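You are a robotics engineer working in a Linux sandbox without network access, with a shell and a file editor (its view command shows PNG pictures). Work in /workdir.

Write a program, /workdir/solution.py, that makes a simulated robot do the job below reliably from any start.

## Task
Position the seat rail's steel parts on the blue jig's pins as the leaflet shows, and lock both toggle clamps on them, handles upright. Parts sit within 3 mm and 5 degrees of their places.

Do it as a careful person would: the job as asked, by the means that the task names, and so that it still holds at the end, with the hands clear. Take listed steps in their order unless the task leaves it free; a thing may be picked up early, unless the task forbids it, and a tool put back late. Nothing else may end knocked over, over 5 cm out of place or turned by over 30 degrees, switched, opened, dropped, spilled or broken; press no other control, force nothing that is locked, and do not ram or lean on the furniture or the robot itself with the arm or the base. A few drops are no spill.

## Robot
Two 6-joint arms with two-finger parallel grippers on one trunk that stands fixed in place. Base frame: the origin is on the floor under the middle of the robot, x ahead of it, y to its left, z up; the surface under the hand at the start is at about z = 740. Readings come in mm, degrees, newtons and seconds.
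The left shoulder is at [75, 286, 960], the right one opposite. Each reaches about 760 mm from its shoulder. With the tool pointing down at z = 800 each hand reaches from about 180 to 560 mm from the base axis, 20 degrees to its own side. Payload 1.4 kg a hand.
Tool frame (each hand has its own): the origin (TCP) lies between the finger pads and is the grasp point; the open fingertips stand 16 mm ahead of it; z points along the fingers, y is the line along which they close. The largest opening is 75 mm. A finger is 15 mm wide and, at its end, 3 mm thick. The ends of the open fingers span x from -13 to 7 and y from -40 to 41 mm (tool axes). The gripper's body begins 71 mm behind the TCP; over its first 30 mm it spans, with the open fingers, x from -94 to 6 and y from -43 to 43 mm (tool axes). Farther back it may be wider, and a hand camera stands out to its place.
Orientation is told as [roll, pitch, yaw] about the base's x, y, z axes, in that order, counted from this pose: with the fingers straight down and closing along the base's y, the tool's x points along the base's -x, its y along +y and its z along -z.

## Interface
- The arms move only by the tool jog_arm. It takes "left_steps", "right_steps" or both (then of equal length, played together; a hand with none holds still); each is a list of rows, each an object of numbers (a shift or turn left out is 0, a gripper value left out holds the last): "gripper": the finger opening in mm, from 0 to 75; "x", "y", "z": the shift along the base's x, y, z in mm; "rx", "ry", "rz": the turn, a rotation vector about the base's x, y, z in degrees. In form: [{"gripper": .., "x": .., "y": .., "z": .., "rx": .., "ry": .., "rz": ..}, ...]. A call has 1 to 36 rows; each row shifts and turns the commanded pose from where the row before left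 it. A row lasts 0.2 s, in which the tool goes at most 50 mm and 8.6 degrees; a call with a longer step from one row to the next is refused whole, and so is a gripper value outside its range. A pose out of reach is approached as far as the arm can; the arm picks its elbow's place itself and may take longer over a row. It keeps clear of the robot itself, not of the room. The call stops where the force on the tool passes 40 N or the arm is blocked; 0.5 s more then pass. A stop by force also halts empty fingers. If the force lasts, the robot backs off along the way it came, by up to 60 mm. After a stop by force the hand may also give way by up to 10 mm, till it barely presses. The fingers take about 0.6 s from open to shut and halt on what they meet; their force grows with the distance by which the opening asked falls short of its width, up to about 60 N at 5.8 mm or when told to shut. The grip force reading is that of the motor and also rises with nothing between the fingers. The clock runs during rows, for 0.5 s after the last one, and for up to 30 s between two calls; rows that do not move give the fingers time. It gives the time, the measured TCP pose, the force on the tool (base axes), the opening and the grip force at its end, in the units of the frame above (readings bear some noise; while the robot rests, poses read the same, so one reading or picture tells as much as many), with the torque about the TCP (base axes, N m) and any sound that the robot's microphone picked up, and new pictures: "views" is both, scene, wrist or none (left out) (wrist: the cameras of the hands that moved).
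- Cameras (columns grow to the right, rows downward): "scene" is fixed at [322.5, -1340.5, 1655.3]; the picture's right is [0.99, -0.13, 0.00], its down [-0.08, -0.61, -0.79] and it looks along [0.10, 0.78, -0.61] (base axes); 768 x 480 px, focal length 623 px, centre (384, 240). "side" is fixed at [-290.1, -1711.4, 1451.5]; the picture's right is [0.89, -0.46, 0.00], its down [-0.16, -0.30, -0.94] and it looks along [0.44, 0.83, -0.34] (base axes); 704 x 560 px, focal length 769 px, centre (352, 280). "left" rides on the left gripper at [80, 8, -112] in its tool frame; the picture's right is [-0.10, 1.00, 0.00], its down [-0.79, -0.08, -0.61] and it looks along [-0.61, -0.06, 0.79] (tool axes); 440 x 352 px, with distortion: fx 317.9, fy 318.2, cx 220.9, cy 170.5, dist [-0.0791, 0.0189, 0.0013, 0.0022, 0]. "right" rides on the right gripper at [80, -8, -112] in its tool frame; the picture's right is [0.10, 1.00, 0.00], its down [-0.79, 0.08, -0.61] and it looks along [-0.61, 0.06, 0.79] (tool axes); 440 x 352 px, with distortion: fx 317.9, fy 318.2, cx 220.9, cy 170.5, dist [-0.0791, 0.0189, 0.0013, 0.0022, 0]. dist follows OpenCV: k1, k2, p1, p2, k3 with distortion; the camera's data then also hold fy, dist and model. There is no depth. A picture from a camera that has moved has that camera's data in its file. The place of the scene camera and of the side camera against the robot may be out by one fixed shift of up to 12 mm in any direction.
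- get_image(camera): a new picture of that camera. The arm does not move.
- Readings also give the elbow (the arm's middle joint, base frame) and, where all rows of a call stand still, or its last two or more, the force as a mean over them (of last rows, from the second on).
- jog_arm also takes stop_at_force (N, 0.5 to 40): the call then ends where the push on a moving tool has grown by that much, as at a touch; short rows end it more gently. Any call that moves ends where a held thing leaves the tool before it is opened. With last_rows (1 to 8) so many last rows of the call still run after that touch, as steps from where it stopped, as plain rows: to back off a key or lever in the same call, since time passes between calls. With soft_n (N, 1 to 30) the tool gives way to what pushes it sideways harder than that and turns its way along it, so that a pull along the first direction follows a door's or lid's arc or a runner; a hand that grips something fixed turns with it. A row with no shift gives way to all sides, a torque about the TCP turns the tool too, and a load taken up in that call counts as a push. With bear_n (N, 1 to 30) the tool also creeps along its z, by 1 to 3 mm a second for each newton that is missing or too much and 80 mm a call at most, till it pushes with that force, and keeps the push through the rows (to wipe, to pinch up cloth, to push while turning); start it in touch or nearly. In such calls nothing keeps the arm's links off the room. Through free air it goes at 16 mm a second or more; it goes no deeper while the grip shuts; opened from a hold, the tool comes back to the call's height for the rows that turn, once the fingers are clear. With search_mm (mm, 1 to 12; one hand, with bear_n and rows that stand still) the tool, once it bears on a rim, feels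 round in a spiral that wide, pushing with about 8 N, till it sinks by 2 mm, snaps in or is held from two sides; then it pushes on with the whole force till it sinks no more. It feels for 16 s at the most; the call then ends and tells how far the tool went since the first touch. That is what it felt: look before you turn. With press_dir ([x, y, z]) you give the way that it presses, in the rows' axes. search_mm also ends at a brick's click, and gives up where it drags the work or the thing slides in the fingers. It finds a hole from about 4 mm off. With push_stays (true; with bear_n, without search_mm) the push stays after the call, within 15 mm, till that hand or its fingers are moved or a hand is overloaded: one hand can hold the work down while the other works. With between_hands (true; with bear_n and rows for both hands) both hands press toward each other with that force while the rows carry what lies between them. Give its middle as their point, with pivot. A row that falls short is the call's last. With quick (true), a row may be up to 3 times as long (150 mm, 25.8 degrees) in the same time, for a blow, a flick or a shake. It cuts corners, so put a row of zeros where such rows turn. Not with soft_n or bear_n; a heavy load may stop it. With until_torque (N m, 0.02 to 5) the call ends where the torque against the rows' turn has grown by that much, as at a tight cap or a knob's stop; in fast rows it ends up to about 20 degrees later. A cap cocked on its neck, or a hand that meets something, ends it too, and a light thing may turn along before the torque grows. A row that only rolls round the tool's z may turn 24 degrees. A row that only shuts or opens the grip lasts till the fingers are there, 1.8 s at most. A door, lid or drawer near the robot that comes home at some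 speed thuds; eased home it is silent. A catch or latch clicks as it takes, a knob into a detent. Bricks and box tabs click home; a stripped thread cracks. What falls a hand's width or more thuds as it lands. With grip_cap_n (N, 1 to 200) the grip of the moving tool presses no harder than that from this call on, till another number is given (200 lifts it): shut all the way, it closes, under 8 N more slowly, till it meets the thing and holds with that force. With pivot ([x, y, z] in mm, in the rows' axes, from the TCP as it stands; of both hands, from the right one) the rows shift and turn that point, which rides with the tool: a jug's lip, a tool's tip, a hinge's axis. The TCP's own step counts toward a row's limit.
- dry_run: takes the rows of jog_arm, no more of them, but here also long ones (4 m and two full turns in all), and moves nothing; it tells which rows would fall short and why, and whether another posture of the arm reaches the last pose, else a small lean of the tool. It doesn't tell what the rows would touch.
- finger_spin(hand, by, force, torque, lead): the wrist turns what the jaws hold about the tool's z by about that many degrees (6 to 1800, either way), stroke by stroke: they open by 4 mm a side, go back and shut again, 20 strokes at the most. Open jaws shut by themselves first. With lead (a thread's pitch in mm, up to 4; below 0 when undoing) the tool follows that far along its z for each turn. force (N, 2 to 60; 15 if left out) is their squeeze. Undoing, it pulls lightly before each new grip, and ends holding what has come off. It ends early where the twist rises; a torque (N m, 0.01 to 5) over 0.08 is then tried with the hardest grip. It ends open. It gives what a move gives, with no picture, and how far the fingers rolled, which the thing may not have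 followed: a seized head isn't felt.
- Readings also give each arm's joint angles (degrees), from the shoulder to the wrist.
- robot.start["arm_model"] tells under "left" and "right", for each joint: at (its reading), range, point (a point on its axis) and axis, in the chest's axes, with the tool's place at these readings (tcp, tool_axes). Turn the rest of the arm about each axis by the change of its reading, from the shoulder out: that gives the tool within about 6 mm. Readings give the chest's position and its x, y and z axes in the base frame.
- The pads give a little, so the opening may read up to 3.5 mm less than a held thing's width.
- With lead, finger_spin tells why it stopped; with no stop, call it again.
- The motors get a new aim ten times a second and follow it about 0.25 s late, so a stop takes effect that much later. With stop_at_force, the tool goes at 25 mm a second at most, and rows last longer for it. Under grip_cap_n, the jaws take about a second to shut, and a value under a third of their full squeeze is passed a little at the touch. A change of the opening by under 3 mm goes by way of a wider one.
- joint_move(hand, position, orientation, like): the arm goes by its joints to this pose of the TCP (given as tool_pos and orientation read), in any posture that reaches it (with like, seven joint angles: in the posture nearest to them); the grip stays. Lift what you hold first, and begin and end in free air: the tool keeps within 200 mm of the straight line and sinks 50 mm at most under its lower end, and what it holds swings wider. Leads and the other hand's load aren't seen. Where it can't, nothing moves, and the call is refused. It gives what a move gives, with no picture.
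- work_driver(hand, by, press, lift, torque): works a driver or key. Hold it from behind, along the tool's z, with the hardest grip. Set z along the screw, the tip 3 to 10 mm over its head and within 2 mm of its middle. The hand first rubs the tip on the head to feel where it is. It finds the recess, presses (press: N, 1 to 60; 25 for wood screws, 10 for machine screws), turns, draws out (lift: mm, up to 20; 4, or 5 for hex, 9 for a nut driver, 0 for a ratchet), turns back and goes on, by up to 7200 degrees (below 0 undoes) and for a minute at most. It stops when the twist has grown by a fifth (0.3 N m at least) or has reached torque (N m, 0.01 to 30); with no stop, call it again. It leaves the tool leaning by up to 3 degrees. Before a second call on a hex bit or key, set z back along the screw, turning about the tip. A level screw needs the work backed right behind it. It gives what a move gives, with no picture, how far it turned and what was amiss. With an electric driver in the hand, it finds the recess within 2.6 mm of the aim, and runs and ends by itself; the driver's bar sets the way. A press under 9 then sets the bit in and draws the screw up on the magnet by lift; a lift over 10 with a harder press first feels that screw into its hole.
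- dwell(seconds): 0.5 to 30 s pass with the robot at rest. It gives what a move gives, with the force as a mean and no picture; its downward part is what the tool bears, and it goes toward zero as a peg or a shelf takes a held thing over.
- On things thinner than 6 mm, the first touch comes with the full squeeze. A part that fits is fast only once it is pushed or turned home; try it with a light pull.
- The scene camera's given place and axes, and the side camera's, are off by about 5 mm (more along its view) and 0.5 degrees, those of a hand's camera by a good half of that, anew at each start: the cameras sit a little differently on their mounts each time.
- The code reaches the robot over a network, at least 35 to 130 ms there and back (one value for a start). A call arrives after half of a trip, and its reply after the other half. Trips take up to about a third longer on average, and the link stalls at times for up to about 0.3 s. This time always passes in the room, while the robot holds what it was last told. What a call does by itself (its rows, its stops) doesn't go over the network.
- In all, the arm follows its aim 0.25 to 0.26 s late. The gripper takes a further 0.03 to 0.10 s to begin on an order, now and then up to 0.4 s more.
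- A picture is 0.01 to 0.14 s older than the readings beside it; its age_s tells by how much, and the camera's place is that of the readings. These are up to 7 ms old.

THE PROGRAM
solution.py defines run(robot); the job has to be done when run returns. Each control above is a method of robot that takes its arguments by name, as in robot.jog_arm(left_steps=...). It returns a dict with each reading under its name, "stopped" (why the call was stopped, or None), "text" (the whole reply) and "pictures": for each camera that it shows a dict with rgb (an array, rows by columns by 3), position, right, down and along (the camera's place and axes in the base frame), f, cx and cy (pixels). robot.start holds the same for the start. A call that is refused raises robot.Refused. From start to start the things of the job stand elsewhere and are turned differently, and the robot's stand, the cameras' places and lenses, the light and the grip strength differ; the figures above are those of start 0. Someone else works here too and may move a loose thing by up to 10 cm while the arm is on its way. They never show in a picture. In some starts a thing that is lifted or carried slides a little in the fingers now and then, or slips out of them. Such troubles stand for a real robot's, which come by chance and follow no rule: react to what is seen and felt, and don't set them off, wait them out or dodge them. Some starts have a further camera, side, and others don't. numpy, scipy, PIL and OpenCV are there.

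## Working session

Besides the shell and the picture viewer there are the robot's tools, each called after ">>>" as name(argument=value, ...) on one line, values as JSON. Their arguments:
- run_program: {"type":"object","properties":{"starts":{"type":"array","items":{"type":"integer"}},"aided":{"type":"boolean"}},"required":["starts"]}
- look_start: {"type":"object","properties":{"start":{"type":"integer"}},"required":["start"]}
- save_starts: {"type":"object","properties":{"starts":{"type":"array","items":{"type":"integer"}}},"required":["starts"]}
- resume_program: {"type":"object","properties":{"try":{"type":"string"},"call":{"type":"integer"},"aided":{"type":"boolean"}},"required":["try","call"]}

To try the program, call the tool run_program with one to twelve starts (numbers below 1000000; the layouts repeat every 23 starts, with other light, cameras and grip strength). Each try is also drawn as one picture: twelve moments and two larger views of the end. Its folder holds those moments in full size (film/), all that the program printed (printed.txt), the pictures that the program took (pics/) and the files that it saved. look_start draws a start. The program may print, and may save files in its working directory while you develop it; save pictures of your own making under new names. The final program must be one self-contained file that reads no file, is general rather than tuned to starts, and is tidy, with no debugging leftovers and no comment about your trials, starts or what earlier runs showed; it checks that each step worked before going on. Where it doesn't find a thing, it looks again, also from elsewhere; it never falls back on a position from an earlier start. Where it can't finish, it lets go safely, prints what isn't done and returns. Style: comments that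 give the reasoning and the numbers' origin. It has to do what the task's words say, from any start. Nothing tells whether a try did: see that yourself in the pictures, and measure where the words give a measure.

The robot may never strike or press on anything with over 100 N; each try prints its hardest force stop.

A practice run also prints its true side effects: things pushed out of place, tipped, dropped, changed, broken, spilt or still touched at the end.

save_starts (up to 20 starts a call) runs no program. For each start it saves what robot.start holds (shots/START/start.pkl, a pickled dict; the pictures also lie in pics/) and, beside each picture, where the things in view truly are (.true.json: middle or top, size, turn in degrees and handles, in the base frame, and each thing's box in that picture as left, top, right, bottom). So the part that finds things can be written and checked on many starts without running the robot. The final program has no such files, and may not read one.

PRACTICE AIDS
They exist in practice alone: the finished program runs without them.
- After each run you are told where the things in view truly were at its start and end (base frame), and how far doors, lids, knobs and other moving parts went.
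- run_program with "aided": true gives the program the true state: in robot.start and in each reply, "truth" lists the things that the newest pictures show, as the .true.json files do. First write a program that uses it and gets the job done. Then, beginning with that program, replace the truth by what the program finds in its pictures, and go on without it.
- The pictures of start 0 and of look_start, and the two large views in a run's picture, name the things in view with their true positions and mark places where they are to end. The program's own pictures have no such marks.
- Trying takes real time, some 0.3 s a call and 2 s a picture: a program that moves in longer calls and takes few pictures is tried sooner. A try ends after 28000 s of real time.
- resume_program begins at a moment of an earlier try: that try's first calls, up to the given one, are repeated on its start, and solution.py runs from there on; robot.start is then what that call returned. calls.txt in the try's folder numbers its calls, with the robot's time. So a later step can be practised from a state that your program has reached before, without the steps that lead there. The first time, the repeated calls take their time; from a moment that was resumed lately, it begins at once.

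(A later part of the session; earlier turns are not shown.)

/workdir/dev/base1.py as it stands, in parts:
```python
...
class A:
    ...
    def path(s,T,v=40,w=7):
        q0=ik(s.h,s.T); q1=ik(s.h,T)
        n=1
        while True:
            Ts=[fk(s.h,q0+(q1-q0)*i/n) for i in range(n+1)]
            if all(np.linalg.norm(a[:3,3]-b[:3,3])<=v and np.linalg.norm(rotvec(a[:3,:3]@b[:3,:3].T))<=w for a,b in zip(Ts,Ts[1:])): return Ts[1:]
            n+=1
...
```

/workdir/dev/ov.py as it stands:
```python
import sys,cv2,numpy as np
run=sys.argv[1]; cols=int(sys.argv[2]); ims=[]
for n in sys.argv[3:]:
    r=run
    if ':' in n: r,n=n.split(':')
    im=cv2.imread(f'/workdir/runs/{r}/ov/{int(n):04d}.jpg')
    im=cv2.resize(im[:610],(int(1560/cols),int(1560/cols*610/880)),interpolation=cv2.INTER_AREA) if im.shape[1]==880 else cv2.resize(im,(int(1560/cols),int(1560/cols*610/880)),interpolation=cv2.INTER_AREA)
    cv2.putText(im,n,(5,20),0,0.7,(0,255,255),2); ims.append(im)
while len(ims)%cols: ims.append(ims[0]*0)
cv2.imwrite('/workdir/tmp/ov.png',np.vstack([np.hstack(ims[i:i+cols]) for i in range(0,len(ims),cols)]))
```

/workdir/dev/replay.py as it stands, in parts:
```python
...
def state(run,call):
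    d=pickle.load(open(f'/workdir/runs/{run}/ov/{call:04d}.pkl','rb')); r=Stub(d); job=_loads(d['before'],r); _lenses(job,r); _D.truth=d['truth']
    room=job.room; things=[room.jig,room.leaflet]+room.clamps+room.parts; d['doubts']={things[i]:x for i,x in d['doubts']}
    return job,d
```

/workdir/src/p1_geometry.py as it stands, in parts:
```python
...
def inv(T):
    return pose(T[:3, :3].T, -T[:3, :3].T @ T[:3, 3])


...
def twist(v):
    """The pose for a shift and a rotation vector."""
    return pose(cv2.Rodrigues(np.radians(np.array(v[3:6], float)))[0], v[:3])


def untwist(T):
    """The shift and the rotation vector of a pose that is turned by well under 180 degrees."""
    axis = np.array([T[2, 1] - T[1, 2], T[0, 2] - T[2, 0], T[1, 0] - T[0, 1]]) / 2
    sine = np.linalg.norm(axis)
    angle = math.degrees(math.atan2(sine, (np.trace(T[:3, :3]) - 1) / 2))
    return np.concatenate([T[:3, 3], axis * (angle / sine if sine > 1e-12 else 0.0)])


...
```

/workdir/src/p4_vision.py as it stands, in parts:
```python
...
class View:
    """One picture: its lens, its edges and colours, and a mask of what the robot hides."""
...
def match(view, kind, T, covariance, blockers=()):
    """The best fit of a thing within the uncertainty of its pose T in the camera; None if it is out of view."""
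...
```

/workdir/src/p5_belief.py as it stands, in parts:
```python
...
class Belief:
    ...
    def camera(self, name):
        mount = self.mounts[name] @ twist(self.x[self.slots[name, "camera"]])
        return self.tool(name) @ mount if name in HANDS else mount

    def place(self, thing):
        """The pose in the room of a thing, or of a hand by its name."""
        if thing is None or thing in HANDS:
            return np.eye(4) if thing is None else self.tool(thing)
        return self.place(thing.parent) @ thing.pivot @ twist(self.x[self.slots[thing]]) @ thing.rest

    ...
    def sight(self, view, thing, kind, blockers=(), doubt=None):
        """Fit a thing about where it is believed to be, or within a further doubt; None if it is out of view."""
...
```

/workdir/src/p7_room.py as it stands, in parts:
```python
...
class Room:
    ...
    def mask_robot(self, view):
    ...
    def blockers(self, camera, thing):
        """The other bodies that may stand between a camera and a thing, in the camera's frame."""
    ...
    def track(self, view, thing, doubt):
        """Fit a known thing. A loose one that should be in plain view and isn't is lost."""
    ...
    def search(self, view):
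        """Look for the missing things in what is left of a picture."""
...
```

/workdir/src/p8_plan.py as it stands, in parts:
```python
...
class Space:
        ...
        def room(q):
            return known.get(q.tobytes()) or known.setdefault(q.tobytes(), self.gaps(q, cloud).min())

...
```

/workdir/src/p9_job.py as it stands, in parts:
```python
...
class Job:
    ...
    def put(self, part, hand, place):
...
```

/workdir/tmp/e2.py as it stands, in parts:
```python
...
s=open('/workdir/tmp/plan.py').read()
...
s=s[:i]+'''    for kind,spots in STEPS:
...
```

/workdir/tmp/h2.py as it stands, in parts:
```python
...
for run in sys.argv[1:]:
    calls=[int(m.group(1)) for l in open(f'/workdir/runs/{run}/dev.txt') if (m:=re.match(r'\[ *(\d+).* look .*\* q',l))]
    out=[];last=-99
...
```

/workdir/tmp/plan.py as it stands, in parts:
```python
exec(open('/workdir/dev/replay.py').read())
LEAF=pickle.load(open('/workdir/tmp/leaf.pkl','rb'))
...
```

```bash
cd /workdir && cat dev/lg; awk '{n=$2+0; if ($1!="[") {n=substr($1,2)+0}} n>=33 && n<=52' runs/035_start19/dev.txt | cut -c1-220; echo; awk '{n=$2+0} n>=49 && n<=68' runs/035_start40/dev.txt | cut -c1-220
```

```text
#!/bin/bash
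# lg RUN FROM TO [exclude regex]
awk -v a=${2:-0} -v b=${3:-99999} '{ if (match($0,/^\[ *[0-9]+/)) n=substr($0,2,RLENGTH-1)+0; if (n>=a && n<=b) print }' /workdir/runs/$1/dev.txt | grep -v -E "${4:-nudge|travel|look_at|survey|slide|settle}" | sed -E 's/ \([0-9]+ calls, cpu [0-9]\.[0-9]\)//; s/sag\[.*//; s/ +/ /g; s/\[ /[/g; s/\. / /g; s/ [0-9]+s\]/]/' | cut -c1-${W:-170}
[  33    133s]     look right: jig q0.83 sh0.2 s2; chann q0.87 sh0.7 s7 e[-5.7  7.7 -0. ] 0d tilt0/0 (1 calls, cpu 1.5)
[  34    137s]   travel right [357.2 123.4 796.6] q[54. 64. 46. 61. 99. 54.] off[ 0.1  1.1 -1.3  0.8 -0.1 -0.1] legs[17] (1 calls, cpu 0.1)
[  35    137s]   look right: jig q0.80 sh0.1 s2 (1 calls, cpu 0.8)
[  36    139s]     anchor [ 0.   0.2  1.1 -0.5  0.2  0.1]
[  37    143s]     nudge shake off [ 0.   0.  -0.7  0.3 -0.1 -0.1] dp [0.7 1.7 2.8] F[2.1 2.9 1. ] (1 calls, cpu 0.0)
[  38    148s]     nudge shake off [-0.   0.3 -0.4 -0.  -0.  -0.1] dp [ 0.7  0.6 -1.3] F[2.5 3.6 0.5] (1 calls, cpu 0.0)
[  39    152s]     nudge shake off [ 0.1  0.   0.3 -0.3  0.1  0. ] dp [-0.6 -0.3 -1.8] F[ 1.7  2.2 -0.2] (1 calls, cpu 0.0)
[  40    157s]     nudge shake off [ 0.1  0.   1.6 -0.8 -0.   0.1] dp [-3.1 -2.9 -7.2] F[ 1.3  2.5 -0.4] (1 calls, cpu 0.0)
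[  41    162s]     nudge shake off [-0.1 -0.1 -0.6  0.4 -0.1 -0.1] dp [1.2 0.6 3.6] F[-1.1 -2.1 -1.1] (1 calls, cpu 0.0)
[  41    162s]   settle SETBACK the right arm won't come to rest at its aim
[  41    162s] pick SETBACK the right arm won't come to rest at its aim
[  41    162s] back_off
[  42    163s]   nudge off [ 0.1 -0.   0.5 -0.2 -0.  -0. ] dp [-1.5 -0.9 -2.2] F[-1.8 -2.9 -0.4] (1 calls, cpu 0.0)
[  42    163s] survey
[  42    163s] next_move [345.3 129.7 740. ] -> 7.8 channel right grip(w-43 pitch10) jig[ 0.  0. 34.]@180 (0 calls, cpu 3.3)
[  42    163s] pick channel right grip(w-43 pitch10)
[  42    163s]   look_at right channel 115.8
[  43    169s]     travel right [309.2 129.1 863.1] q[59. 56. 47. 68. 99. 59.] off[-0.  -0.4  0.5  0.4  0.   0.1] legs[15] (1 calls, cpu 0.1)
[  44    169s]     look right: jig q0.82 sh0.2 s2; chann q0.86 sh0.7 s0 e[-5.7  7.7 -0.1] 0d tilt0/0 (1 calls, cpu 1.2)
[  45    173s]   travel right [358.8 125.1 802.5] q[54. 64. 45. 61. 99. 54.] off[ 0.  -0.2 -0.2 -0.1 -0.1  0.1] legs[17] (1 calls, cpu 0.1)
[  46    173s]   look right: jig q0.77 sh0.1 s1 (1 calls, cpu 1.1)
[  48    180s]     nudge shake off [ 0.  -0.   1.  -0.4 -0.1 -0.1] dp [-2.2 -2.3 -4.2] F[2.9 3.5 0. ] (1 calls, cpu 0.0)
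[  49    185s]     nudge shake off [-0.  -0.2 -0.6  0.2 -0.  -0.1] dp [1.3 1.5 4.2] F[-0.8 -0.4  0.5] (1 calls, cpu 0.0)
[  50    190s]     nudge shake off [ 0.1 -0.2  0.2  0.   0.   0.1] dp [-0.9  0.   1. ] F[-0.3  0.  -0.5] (1 calls, cpu 0.0)
[  51    195s]     nudge shake off [-0.1 -1.   1.9 -0.9  0.  -0.1] dp [-0.7 -2.9 -0.3] F[-1.  -0.9 -1. ] (1 calls, cpu 0.0)
[  52    200s]     nudge shake off [ 0.   0.1 -0.3  0.2  0.1  0.1] dp [0.4 0.3 0.8] F[1.7 2.6 0.2] (1 calls, cpu 0.0)
[  52    200s]   settle SETBACK the right arm won't come to rest at its aim
[  52    200s] pick SETBACK the right arm won't come to rest at its aim
[  52    200s] back_off

[  49    171s]   look left: jig q0.68 sh0.0 s0; chann* q0.78 sh0.3 s0 e[-0.  -3.5 -0.6] -0d tilt1/0 (1 calls, cpu 0.7)
[  49    171s] put channel left table[278.8 121.7 740. ]@-113
[  50    180s]   travel left [285.7 123.2 802. ] q[ 35.  25. 118.  38.  88.  11.] off[-0.4 -0.1 -0.4 -0.5  0.4 -1.4] legs[6] (1 calls, cpu 1.1)
[  51    180s]   look left: chann* q0.82 sh0.3 s1 e[-0.1 -5.5 -0.1] -0d tilt1/1 (1 calls, cpu 0.9)
[  53    187s]     nudge shake off [-0.2 -0.2 -0.3 -0.9  1.2 -0.8] dp [8.  0.4 0.9] F[ 1.6  0.7 -3.6] (1 calls, cpu 0.0)
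[  54    191s]     nudge shake off [-0.2 -0.1 -0.3 -0.9  1.1 -0.8] dp [7.7 0.2 0.5] F[ 2.1  0.4 -3.4] (1 calls, cpu 0.0)
[  55    196s]     nudge shake off [-0.3 -0.4 -0.  -1.1  1.  -0.7] dp [7.5 0.5 0.9] F[ 1.6  0.9 -4.7] (1 calls, cpu 0.0)
[  56    200s]     nudge shake off [-0.2  0.1 -0.4 -0.7  1.  -0.6] dp [ 7.2  0.3 -0.2] F[ 2.5 -0.2 -4.2] (1 calls, cpu 0.0)
[  57    205s]     nudge shake off [ 0.  -0.4 -0.  -1.1  1.3 -0.4] dp [ 6.9 -0.   0.6] F[ 2.3  0.4 -3.7] (1 calls, cpu 0.0)
[  57    205s]   settle SETBACK the left arm won't come to rest at its aim
[  57    205s] put SETBACK the left arm won't come to rest at its aim
[  57    205s] back_off
[  58    206s]   nudge off [-0.1 -0.3 -0.1 -1.   1.3 -0.4] dp [7.1 0.6 0.4] F[ 2.1  2.6 -3.9] (1 calls, cpu 0.0)
[  59    206s] look left: chann* q0.81 sh0.3 s1 e[-0.2 -5.8 -0.4] 0d tilt2/2 (1 calls, cpu 0.8)
[  59    206s] put channel left table[278.8 121.7 740. ]@-113
[  60    214s]   travel left [286.3 122.5 801.8] q[ 36.  25. 118.  38.  88.  11.] off[-0.2 -0.3 -0.1 -1.   1.3 -0.4] legs[5] (1 calls, cpu 2.2)
[  61    214s]   look left: chann* q0.82 sh0.3 s1 e[-0.2 -5.8  0.4] 0d tilt2/2 (1 calls, cpu 0.9)
[  63    221s]     nudge shake off [-0.1 -0.2 -0.2 -1.1  1.2 -0.4] dp [7.7 0.  0.2] F[ 2.2  2.1 -3.1] (1 calls, cpu 0.0)
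[  64    226s]     nudge shake off [-0.1 -0.1 -0.2 -1.1  1.2 -0.5] dp [7.9 0.  0.1] F[ 2.6  0.3 -3.2] (1 calls, cpu 0.0)
[  65    230s]     nudge shake off [-0.1 -0.2 -0.1 -1.2  1.2 -0.4] dp [ 7.8 -0.1 -0. ] F[ 3.5  0.9 -3.6] (1 calls, cpu 0.0)
[  66    235s]     nudge shake off [-0.1  0.1 -0.4 -1.1  1.2 -0.4] dp [ 7.8 -0.5 -0.6] F[ 4.3  0.1 -3.6] (1 calls, cpu 0.0)
[  67    240s]     nudge shake off [ 0.3  0.4  0.6 -1.1  0.3  0.1] dp [-1.1  0.1 -4.3] F[ 1.5  0.1 -4.4] (1 calls, cpu 0.0)
[  67    240s]   settle tol (3.0, 4.5) miss [ 1.1 -4.3] sag[ 0.3  0.1  0.3  0.7 -0.7  0.7] (6 calls, cpu 0.1)
[  68    242s]   slide miss [ 7.5 -1.5  0.9  0.3  1.4  0.1] F[ 0.7  0.3 -3.7] (1 calls, cpu 0.0)
```

```bash
cd /workdir && cat tmp/pl_a.txt | tail -3; cat > tmp/k1.py <<'E'
import re,glob,numpy as np
np.set_printoptions(precision=2,suppress=True,linewidth=170)
def arr(s): return np.array([float(v) for v in s.split()])
R=[]
for f in sorted(glob.glob('/workdir/runs/0*/dev.txt')):
    n=int(f.split('/')[-2][:3])
    if n<24: continue
    q=None; pend=[]; free=False
    for l in open(f):
        if m:=re.search(r'travel (\w+) \[.*?\] q\[(.*?)\]',l): q=arr(m[2]); hand=m[1]; pend=[]
        elif m:=re.search(r'nudge shake off \[(.*?)\] dp \[(.*?)\]',l): pend.append(np.r_[arr(m[1]),arr(m[2])])
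        elif 'settle' in l:
            if q is not None: R+=[(f.split('/')[-2],hand,q,p) for p in pend]
            pend=[]
        elif 'press' in l: pend=[]
Q=np.array([r[2] for r in R]); P=np.array([r[3] for r in R]); print(len(R))
for lo,hi in ((20,35),(35,40),(40,45),(45,50),(50,55),(55,60),(60,70),(70,85),(85,110),(110,170)):
    k=(Q[:,2]>=lo)&(Q[:,2]<hi)
    if k.sum(): print(lo,hi,k.sum(),'rms q',np.sqrt((P[k,:6]**2).mean(0)),'xy 50/90',np.percentile(np.hypot(P[k,6],P[k,7]),[50,90]),'z',np.percentile(abs(P[k,8]),[50,90]))
print()
for key in sorted({(r[0],r[1]) for r in R}):
    k=np.array([(r[0],r[1])==key for r in R])
    if k.sum()>15: print(*key,k.sum(),'q3 med',np.median(Q[k,2]),'rms q',np.sqrt((P[k,:6]**2).mean(0)),'xy',np.percentile(np.hypot(P[k,6],P[k,7]),[50,90]),'z',np.percentile(abs(P[k,8]),[50,90]))
E
python3 tmp/k1.py
```

```text
12 31s chL10p-0> chR3p-0 buL5p40 buL14p40> buR4p20 nuR9p10 nuR10p30 paR2p17 seL3p40 seR12p-30> seR2p10 beR8p14s2,-10,11(15s) L R
14 22s chR1p-0 buR4p30 buR5p-0 nuR9p10 nuR23p-30> nuR10p10 paR1p12 seR2p30 seL16p30e> seR2p30 beR2p10 R R
16 19s chL12p-0> chR5p-10 buR3p30 buR7p10 nuR9p10 nuR10p30 paR2p17 seR3p40 seL16p54s0,0,4> seR3p30 beR2p20 L R
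2348
20 35 22 rms q [0.08 0.46 1.02 0.63 0.12 0.12] xy 50/90 [1.84 3.77] z [3.15 8.01]
35 40 63 rms q [0.09 0.47 1.03 0.55 0.11 0.12] xy 50/90 [1.8  3.44] z [3.  8.4]
40 45 46 rms q [0.07 0.48 0.76 0.42 0.11 0.11] xy 50/90 [1.46 3.32] z [3.3  7.05]
45 50 49 rms q [0.07 0.32 0.84 0.47 0.1  0.12] xy 50/90 [1.41 2.77] z [2.8  7.04]
50 55 47 rms q [0.07 0.22 0.48 0.28 0.11 0.13] xy 50/90 [1.14 1.85] z [1.4 4. ]
55 60 33 rms q [0.1  0.34 0.44 0.29 0.14 0.13] xy 50/90 [1.57 2.54] z [1.8  4.24]
60 70 153 rms q [0.09 0.28 0.51 0.38 0.24 0.14] xy 50/90 [1.21 2.24] z [1.6  3.88]
70 85 521 rms q [0.09 0.29 0.4  0.33 0.11 0.12] xy 50/90 [1.14 2.42] z [1.3 3.4]
85 110 903 rms q [0.11 0.38 0.34 0.39 0.2  0.16] xy 50/90 [1.2  2.57] z [1.7 4.2]
110 170 511 rms q [0.25 0.43 0.24 0.39 0.37 0.43] xy 50/90 [1.   2.47] z [0.8 2.3]

027_start10 right 35 q3 med 98.0 rms q [0.11 0.15 0.21 0.14 0.08 0.12] xy [1.12 1.53] z [0.6  1.74]
027_start15 right 60 q3 med 83.0 rms q [0.1  0.25 0.46 0.38 0.13 0.12] xy [0.85 2.2 ] z [1.1  3.41]
027_start18 right 103 q3 med 46.0 rms q [0.08 0.34 0.64 0.38 0.1  0.12] xy [1.14 2.48] z [1.8  6.56]
027_start19 left 16 q3 med 36.0 rms q [0.1  0.46 1.15 0.54 0.11 0.13] xy [1.8  4.75] z [3.6 8.7]
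027_start19 right 50 q3 med 78.5 rms q [0.09 0.23 0.45 0.29 0.1  0.11] xy [0.97 1.89] z [1.  2.6]
027_start26 right 28 q3 med 100.0 rms q [0.08 0.15 0.19 0.22 0.08 0.11] xy [0.71 1.65] z [0.8  2.03]
027_start28 left 44 q3 med 104.5 rms q [0.11 0.16 0.21 0.23 0.19 0.13] xy [1.  1.7] z [0.6  1.47]
027_start28 right 16 q3 med 94.0 rms q [0.08 0.13 0.28 0.15 0.14 0.08] xy [0.96 1.86] z [0.3 0.8]
027_start7 right 67 q3 med 72.0 rms q [0.11 0.3  0.61 0.37 0.13 0.14] xy [1.28 2.35] z [1.6  4.12]
027_start8 left 54 q3 med 77.0 rms q [0.08 0.24 0.51 0.3  0.11 0.1 ] xy [1.19 2.41] z [1.3  4.05]
027_start8 right 19 q3 med 84.0 rms q [0.06 0.18 0.59 0.31 0.14 0.11] xy [1.26 2.89] z [1.3 4.4]
032_start10 right 152 q3 med 84.0 rms q [0.09 0.39 0.54 0.47 0.14 0.13] xy [1.6  2.83] z [1.6  3.79]
032_start11 right 61 q3 med 71.0 rms q [0.11 0.28 0.54 0.34 0.08 0.13] xy [1.49 3.2 ] z [1.5 4.1]
032_start15 right 38 q3 med 111.0 rms q [0.11 0.19 0.24 0.2  0.09 0.12] xy [1.   1.85] z [0.35 1.56]
032_start19 right 245 q3 med 94.0 rms q [0.14 0.33 0.41 0.29 0.27 0.2 ] xy [1.77 3.06] z [2.2  3.76]
032_start26 right 144 q3 med 114.0 rms q [0.09 0.25 0.25 0.17 0.11 0.11] xy [1.   1.92] z [1.1  2.47]
032_start7 right 189 q3 med 109.0 rms q [0.13 0.49 0.46 0.49 0.19 0.18] xy [1.3  2.81] z [2.1 3.8]
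033_start10 right 84 q3 med 75.0 rms q [0.07 0.46 0.42 0.37 0.14 0.1 ] xy [1.34 2.58] z [2.55 5.97]
033_start19 right 81 q3 med 106.0 rms q [0.09 0.63 0.22 0.66 0.14 0.11] xy [1.   2.08] z [3.4 7.1]
033_start26 right 49 q3 med 106.0 rms q [0.08 0.47 0.2  0.33 0.16 0.08] xy [1.3  2.32] z [2.4  5.64]
034_start10 right 57 q3 med 85.0 rms q [0.09 0.3  0.26 0.4  0.2  0.16] xy [1.04 1.9 ] z [0.9  5.24]
034_start19 right 44 q3 med 96.0 rms q [0.09 0.17 0.21 0.15 0.08 0.1 ] xy [0.9  1.56] z [0.8 1.7]
034_start26 right 52 q3 med 110.0 rms q [0.08 0.15 0.19 0.16 0.09 0.11] xy [1.   1.71] z [0.65 1.59]
034_start33 right 56 q3 med 86.0 rms q [0.08 0.34 0.29 0.52 0.25 0.16] xy [0.92 2.26] z [0.95 5.6 ]
034_start42 right 40 q3 med 90.0 rms q [0.09 0.17 0.23 0.19 0.09 0.09] xy [0.85 1.58] z [0.6  1.61]
034_start49 right 40 q3 med 121.0 rms q [0.16 0.79 0.24 0.98 0.35 0.18] xy [0.82 1.27] z [ 0.7 13.5]
035_start10 right 57 q3 med 94.0 rms q [0.1  0.25 0.53 0.29 0.11 0.09] xy [0.98 2.07] z [0.7  3.16]
035_start19 right 61 q3 med 77.0 rms q [0.08 0.21 0.46 0.27 0.09 0.11] xy [0.95 2.3 ] z [0.9 3.3]
035_start26 right 49 q3 med 97.0 rms q [0.06 0.14 0.21 0.22 0.11 0.1 ] xy [0.89 1.64] z [0.8  1.82]
035_start31 left 44 q3 med 75.0 rms q [0.06 0.22 0.36 0.21 0.11 0.1 ] xy [0.93 1.99] z [1.05 3.14]
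035_start31 right 22 q3 med 63.0 rms q [0.08 0.23 0.45 0.24 0.12 0.13] xy [1.12 2.09] z [0.8  2.08]
035_start40 left 24 q3 med 118.0 rms q [0.16 0.22 0.34 0.73 0.74 0.42] xy [3.78 7.87] z [0.9  3.01]
035_start40 right 45 q3 med 79.0 rms q [0.1  0.2  0.27 0.28 0.18 0.1 ] xy [0.99 1.81] z [0.7  2.18]
035_start42 right 58 q3 med 79.0 rms q [0.07 0.22 0.41 0.3  0.1  0.11] xy [0.99 2.16] z [1.   2.93]
035_start44 right 67 q3 med 71.0 rms q [0.09 0.23 0.38 0.22 0.1  0.13] xy [1.3  2.61] z [1.6 3.4]
035_start45 left 21 q3 med 87.0 rms q [0.12 0.39 0.98 0.79 0.58 0.23] xy [ 0.89 16.21] z [1.3 3.9]
035_start45 right 20 q3 med 132.5 rms q [1.17 1.59 0.5  0.76 1.55 2.02] xy [10.93 12.12] z [ 5.95 10.2 ]
```

```bash
cd /workdir && grep -n "SETBACK\|seated" runs/035_start44/dev.txt | cut -c1-200; n=$(grep -m1 "seated False" runs/035_start44/dev.txt | sed -E 's/^\[ *([0-9]+).*/\1/'); W=250 dev/lg 035_start44 $((n-45)) $((n+30)) "travel|look_at|survey|slide"
```

```text
113:[  93    318s] seated True channel [0. 0. 0. 0. 0. 0.] (2 calls, cpu 1.7)
154:[ 123    423s] seated True bulkhead [0. 0. 0. 0. 0. 0.] (2 calls, cpu 2.4)
195:[ 153    521s] seated True bulkhead [0. 0. 0. 0. 0. 0.] (2 calls, cpu 2.8)
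232:[ 180    602s] seated True nut [0. 0. 0. 0. 0. 0.] (2 calls, cpu 1.8)
302:[ 233    777s] seated True nut [0. 0. 0. 0. 0. 0.] (2 calls, cpu 1.9)
343:[ 265    880s] seated True panel [0. 0. 0. 0. 0. 0.] (2 calls, cpu 2.1)
387:[ 298    996s] seated True seat bracket [0. 0. 0. 0. 0. 0.] (2 calls, cpu 3.1)
428:[ 329   1092s] seated False seat bracket [ 1.7  1.6  3.7  0.3  5.  -0.6] (4 calls, cpu 5.1)
471:[ 361   1182s] seated True seat bracket [0. 0. 0. 0. 0. 0.] (2 calls, cpu 2.6)
510:[ 389   1274s] seated True belt bracket [0. 0. 0. 0. 0. 0.] (2 calls, cpu 2.0)
[285] look right: jig q0.62 sh0.1 s5; seat * q0.68 sh0.6 s2 e[-2 -0.2 -1.7] -0d tilt1/1
[287] nudge shake off [0.1 0.1 0.6 -0.3 0 0.1] dp [-1.8 -0.7 -3.8] F[1.7 0.8 -0.6]
[288] nudge shake off [0 0 0.9 -0.3 0 -0 ] dp [-2.6 -2 -4.8] F[-1.2 -1.5 -1.4]
[289] nudge shake off [-0.1 -0.1 0.6 -0.2 -0.1 -0 ] dp [-1.2 -1.9 -2.2] F[-0.1 0.8 -0.6]
[290] nudge shake off [0.1 0.2 -0.3 -0.3 0.1 0.1] dp [1.4 1.6 0.1] F[1.2 -0.3 -1.2]
[291] nudge shake off [-0 -0.1 -0.4 0.3 -0 -0.2] dp [0.5 0.3 2.5] F[-1.6 -0.5 -0.6]
[291] settle tol (1.1, 3.0) miss [0.6 2.5] 
[292] nudge shake off [-0.1 0.1 -0.4 0.4 -0 0 ] dp [0.6 -0.6 0.5] F[-0.1 0.7 0.6]
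[292] press tol 3.5 miss [0.3 0.4]
[293] nudge shake off [-0 0.3 -1.1 0.8 0 -0.1] dp [1.6 0.8 2.5] F[0.2 0.3 0.1]
[294] nudge shake off [-0.1 0.3 -0.9 0.7 0 -0.1] dp [1.7 -0.1 1.8] F[0.2 0.6 -0.6]
[294] press tol 1.0 miss [1.7 -0.3]
[295] grip 8.6 cap 200 -> 8.4 0.1N
[298] look right: jig q0.61 sh0.2 s1; seat q0.61 sh1.0 s3 e[-3.1 -0.4 -0.6] 0d tilt0/0
[298] seated True seat bracket [0 0 0 0 0 0.]
[298] next_move [247.7 174.6 739.5] -> 3.3 seat bracket right grip(w1.6 pitch40) jig[0 -90 64.]@180
[298] pick seat bracket right grip(w1.6 pitch40)
[300] look right: seat q0.65 sh1.0 s12 e[-4.7 0.1 0.2] 1d tilt0/0
[302] look right: 
[304] nudge shake off [-0.2 -0.1 0.2 0.1 -0 -0.1] dp [1 -2.2 -0.8] F[-0.1 0.2 -1 ]
[305] nudge shake off [0 -0 0.1 0 0.1 0.1] dp [-0.1 -0.5 -0.4] F[0.4 -0.1 -0.6]
[305] settle tol (2.0, 3.5) miss [1.2 -0.4] 
[307] nudge shake off [0.1 0.4 -0.2 0.3 0.1 0.1] dp [-0.8 -0.6 -2.5] F[-0.9 0.1 -0.8]
[308] nudge shake off [0 -0.1 -0.4 0.1 0.2 0 ] dp [1.2 2 2.2] F[-0.4 0.3 -0.1]
[308] settle tol (2.0, 2.3) miss [2.3 2.2] 
[309] grip 0 cap 200 -> 1.1 50.7N
[311] look right: seat * q0.73 sh0.7 s0 e[-3.4 0.5 -0.3] -1d tilt1/1
[311] put seat bracket right jig[0 -90 64.]@180
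[314] look right: jig q0.74 sh0.0 s2; seat * q0.65 sh0.7 s2 e[-2.5 -0.2 -1.4] -1d tilt1/0
[316] nudge shake off [-0.1 -0.2 -0.1 0.2 -0.2 -0.1] dp [-0.1 -0 1.5] F[-1.2 -0.2 -0.8]
[316] settle tol (3.0, 4.5) miss [0.1 1.4] 
[318] look right: jig q0.81 sh0.0 s1; seat * q0.72 sh0.7 s0 e[-2.4 -0.7 -1.8] 0d tilt0/0
[320] nudge shake off [-0.2 0 0 -0.2 -0.1 -0.2] dp [0.8 -1.5 -0.3] F[-1.2 -1.2 -0.9]
[320] settle tol (1.1, 3.0) miss [0.9 -0.3] 
[321] nudge shake off [0.1 0.1 -0.1 0.1 0.1 0.2] dp [0.1 0.8 0.1] F[0.2 0.3 -0.8]
[321] press tol 3.5 miss [0.6 0.1]
[322] nudge shake off [0 -0.3 0 -0.1 0.2 0.2] dp [0.9 0.3 2.4] F[-0.7 -1.2 -0.7]
[323] nudge shake off [0.1 -0 -0.4 0.3 0.3 0.1] dp [1 0.9 1.9] F[1.1 -1 0.2]
[323] press tol 1.0 miss [1.3 -0.1]
[324] grip 8.6 cap 200 -> 8.5 0.0N
[327] look right: jig q0.67 sh0.2 s0; seat q0.68 sh1.0 s6D e[-5.9 -1.3 2.5] 1d tilt3/0
[329] look right: jig q0.73 sh0.3 s1; seat q0.63 sh1.0 s4D e[-7 -2.7 3.2] -1d tilt5/0
[329] seated False seat bracket [1.7 1.6 3.7 0.3 5 -0.6]
[329] back_off
[329] next_move [476.6 -141.8 807.6] -> 2.3 seat bracket right grip(w1.6 pitch10) jig[0 -90 64.]@180
[329] pick seat bracket right grip(w1.6 pitch10)
[331] look right: jig q0.72 sh0.2 s1; seat q0.54 sh1.0 s8 e[-6.1 -1.9 2.2] -0d tilt5/0
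[333] look right: jig q0.63 sh0.1 s8
[335] nudge shake off [0.1 0.3 -0.5 0.2 0.1 0.2] dp [0.9 1.1 -0.2] F[0.9 0.5 0.1]
[336] nudge shake off [0.1 -0 -0.4 0.2 -0.1 -0 ] dp [0.4 1.2 1.8] F[1.3 0.4 0.2]
[336] settle tol (2.0, 3.5) miss [1.3 1.8] 
[338] nudge shake off [0.1 0 -0 0.2 -0 0.1] dp [-1 0.4 -0.1] F[0.3 0.2 -0.9]
[338] settle tol (2.0, 2.3) miss [1.1 -0.1] 
[339] grip 0 cap 200 -> 1.0 50.8N
[340] nudge off [0 0.1 0 -0.5 -0 -0.1] dp [1.5 0.8 -0.7] F[0.3 0.5 -1.1]
[341] nudge off [-0.1 0.3 -0.5 0.1 -0.1 -0.1] dp [1.6 0.1 -0.1] F[2.5 0.4 -0.5]
[342] nudge off [-0 -0 -0.4 -0.1 -0.1 -0.1] dp [2.4 0.9 1.9] F[1.8 0.9 0.2]
[343] nudge off [0 -0.2 0.5 -0.5 -0 -0.1] dp [-0.2 -0 -0.3] F[0.2 0.2 -1.3]
[344] nudge off [-0 -0.1 -0 -0.1 -0.2 -0 ] dp [0.5 0.3 0.6] F[1.5 1.1 -0.5]
[345] look right: jig q0.60 sh0.1 s6; seat * q0.68 sh0.6 s10 e[-3.3 -0.9 -1.1] 0d tilt1/0
[345] put seat bracket right jig[0 -90 64.]@180
[347] look right: jig q0.61 sh0.1 s4; seat * q0.71 sh0.6 s4 e[-2.8 -0.4 -1.5] -0d tilt0/1
[349] nudge shake off [0 -0.1 -0.1 -0.2 0 -0 ] dp [1.3 0.5 1.3] F[1.7 -0.3 -0.5]
[349] settle tol (3.0, 4.5) miss [1.6 1.3] 
[351] look right: jig q0.65 sh0.1 s6; seat * q0.66 sh0.6 s1 e[-2.6 -1.2 -2.5] 0d tilt0/1
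[353] nudge shake off [0.2 0.2 0.4 -0.1 -0 0.1] dp [-2.7 1 -3.4] F[-0.2 -0.4 -2 ]
[354] nudge shake off [0 -0.3 0 0.1 0 -0 ] dp [0.2 0.1 2 ] F[-0.7 -0.9 -0.9]
[354] settle tol (1.1, 3.0) miss [1.3 2 ] 
[355] nudge shake off [0 -0.1 0.2 -0.4 -0.1 -0 ] dp [0.4 0.5 -0.2] F[1.2 1.2 -0.2]
[355] press tol 3.5 miss [0.7 -0.1]
[356] nudge shake off [0.1 -0.5 -0 0.1 -0.1 0.1] dp [0.2 1.2 3.5] F[-2.1 -0.7 -0.2]
[357] nudge shake off [-0 -0.5 0.7 -0.6 -0.1 -0.2] dp [0 0.1 1.1] F[-0.5 0 -1.8]
[357] press tol 1.0 miss [0.4 -0.9]
[358] grip 8.6 cap 200 -> 8.2 0.1N
```

```bash
cd /workdir && python3 dev/ov.py 035_start44 2 327 329
```

```text
(no output)
```

View /workdir/tmp/ov.png

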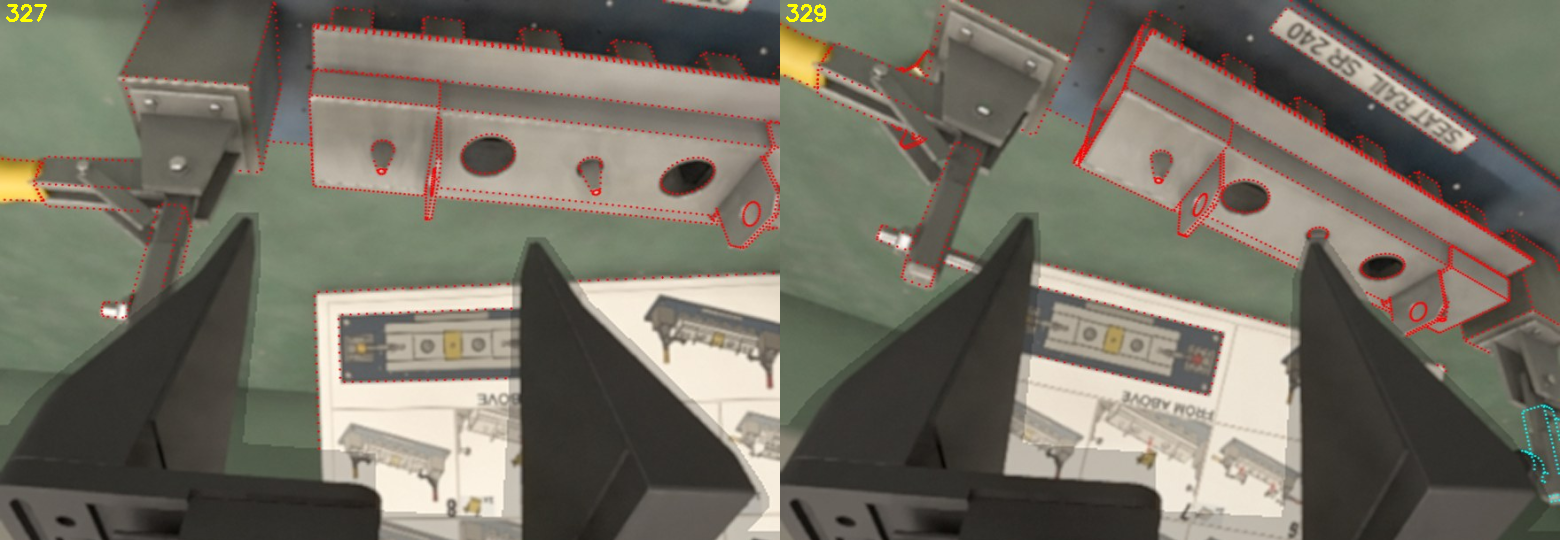

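```bash
cd /workdir && cat dev/replay.py; cat > tmp/k2.py <<'E'
exec(open('/workdir/dev/replay.py').read())
import re
out=[]
for run in sys.argv[1:]:
    L=open(f'/workdir/runs/{run}/dev.txt').read().split('\n')
    for i,l in enumerate(L):
        if ' seated ' in l:
            n=int(re.match(r'\[ *(\d+)',l)[1]); calls=int(re.search(r'\((\d+) calls',l)[1])
            for c in range(n-calls+1,n+1):
                if not os.path.exists(f'/workdir/runs/{run}/ov/{c:04d}.pkl'): continue
                job,d=state(run,c); room=job.room; b=job.belief
                part=([room.jig, room.leaflet] + room.clamps + room.parts)[d['doubts'][0][0]]
                view=View(d['camera'],d['picture']); room.mask_robot(view); room.track(view,room.jig,None)
                for th in room.parts:
                    if th in room.loaded: room.track(view,th,None)
                T0=part.pivot@part.rest; row=[]
                for off in ([0]*6,[0,0,-3,0,0,0],[0,0,-6,0,0,0],[0,0,-2,0,5,0],[0,0,0,0,0,6]):
                    b.put(part,T0@twist(off),job.ON_PINS,parent=room.jig); bl=room.blockers(view.camera,part)
                    f=b.sight(view,part,part.kind,bl); o=b.sight(view,part,part.kind,bl,np.array([1.5,1.5,3,1.5,1.5,4])*1.5)
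                    if f is None or o is None: row.append('   none'); continue
                    e=untwist(inv(inv(b.camera(view.camera))@room.place(part))@o.pose)
                    row.append(f"{f.quality:.2f} {o.quality/max(f.quality,.01):.2f} {o.score/max(f.score,.1):.2f} s{f.surprise:2.0f} e{np.linalg.norm(e[:3]):.1f},{np.linalg.norm(e[3:]):2.0f}")
                print(run[4:],c,part.kind.name[:4],' | '.join(row),flush=True)
E
(OMP_NUM_THREADS=1 python3 tmp/k2.py 035_start44 035_start10 035_start19 035_start26 > tmp/o1.txt 2>&1 &); OMP_NUM_THREADS=1 python3 tmp/k2.py 035_start31 035_start40 035_start42 > tmp/o2.txt 2>&1; sleep 30; cat tmp/o1.txt tmp/o2.txt | sort -k3,3 -s | cut -c1-200
```

```text
# load the Job as it was before a picture:  job,d = state('011_start3',106)
exec(open('/workdir/dev/env.py').read())
RESUME=None
_h=open('/workdir/dev/hooks.py').read()
exec(_h[:_h.index('_look = Room.look')]); exec(_h[_h.index('def _lenses'):_h.index('def run(robot)')])
class Stub:
    def __init__(s,d): s.d=d
    def get_image(s,camera): return {'pictures':{camera:s.d['picture']}}
def state(run,call):
    d=pickle.load(open(f'/workdir/runs/{run}/ov/{call:04d}.pkl','rb')); r=Stub(d); job=_loads(d['before'],r); _lenses(job,r); _D.truth=d['truth']
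    room=job.room; things=[room.jig,room.leaflet]+room.clamps+room.parts; d['doubts']={things[i]:x for i,x in d['doubts']}
    return job,d
                                                               ~~~~~~~~~~~^^^
KeyError: 0
                                                               ~~~~~~~~~~~^^^
KeyError: 0
    part=([room.jig, room.leaflet] + room.clamps + room.parts)[d['doubts'][0][0]]
    part=([room.jig, room.leaflet] + room.clamps + room.parts)[d['doubts'][0][0]]
  File "/workdir/tmp/k2.py", line 12, in <module>
  File "/workdir/tmp/k2.py", line 12, in <module>
Traceback (most recent call last):
Traceback (most recent call last):
```

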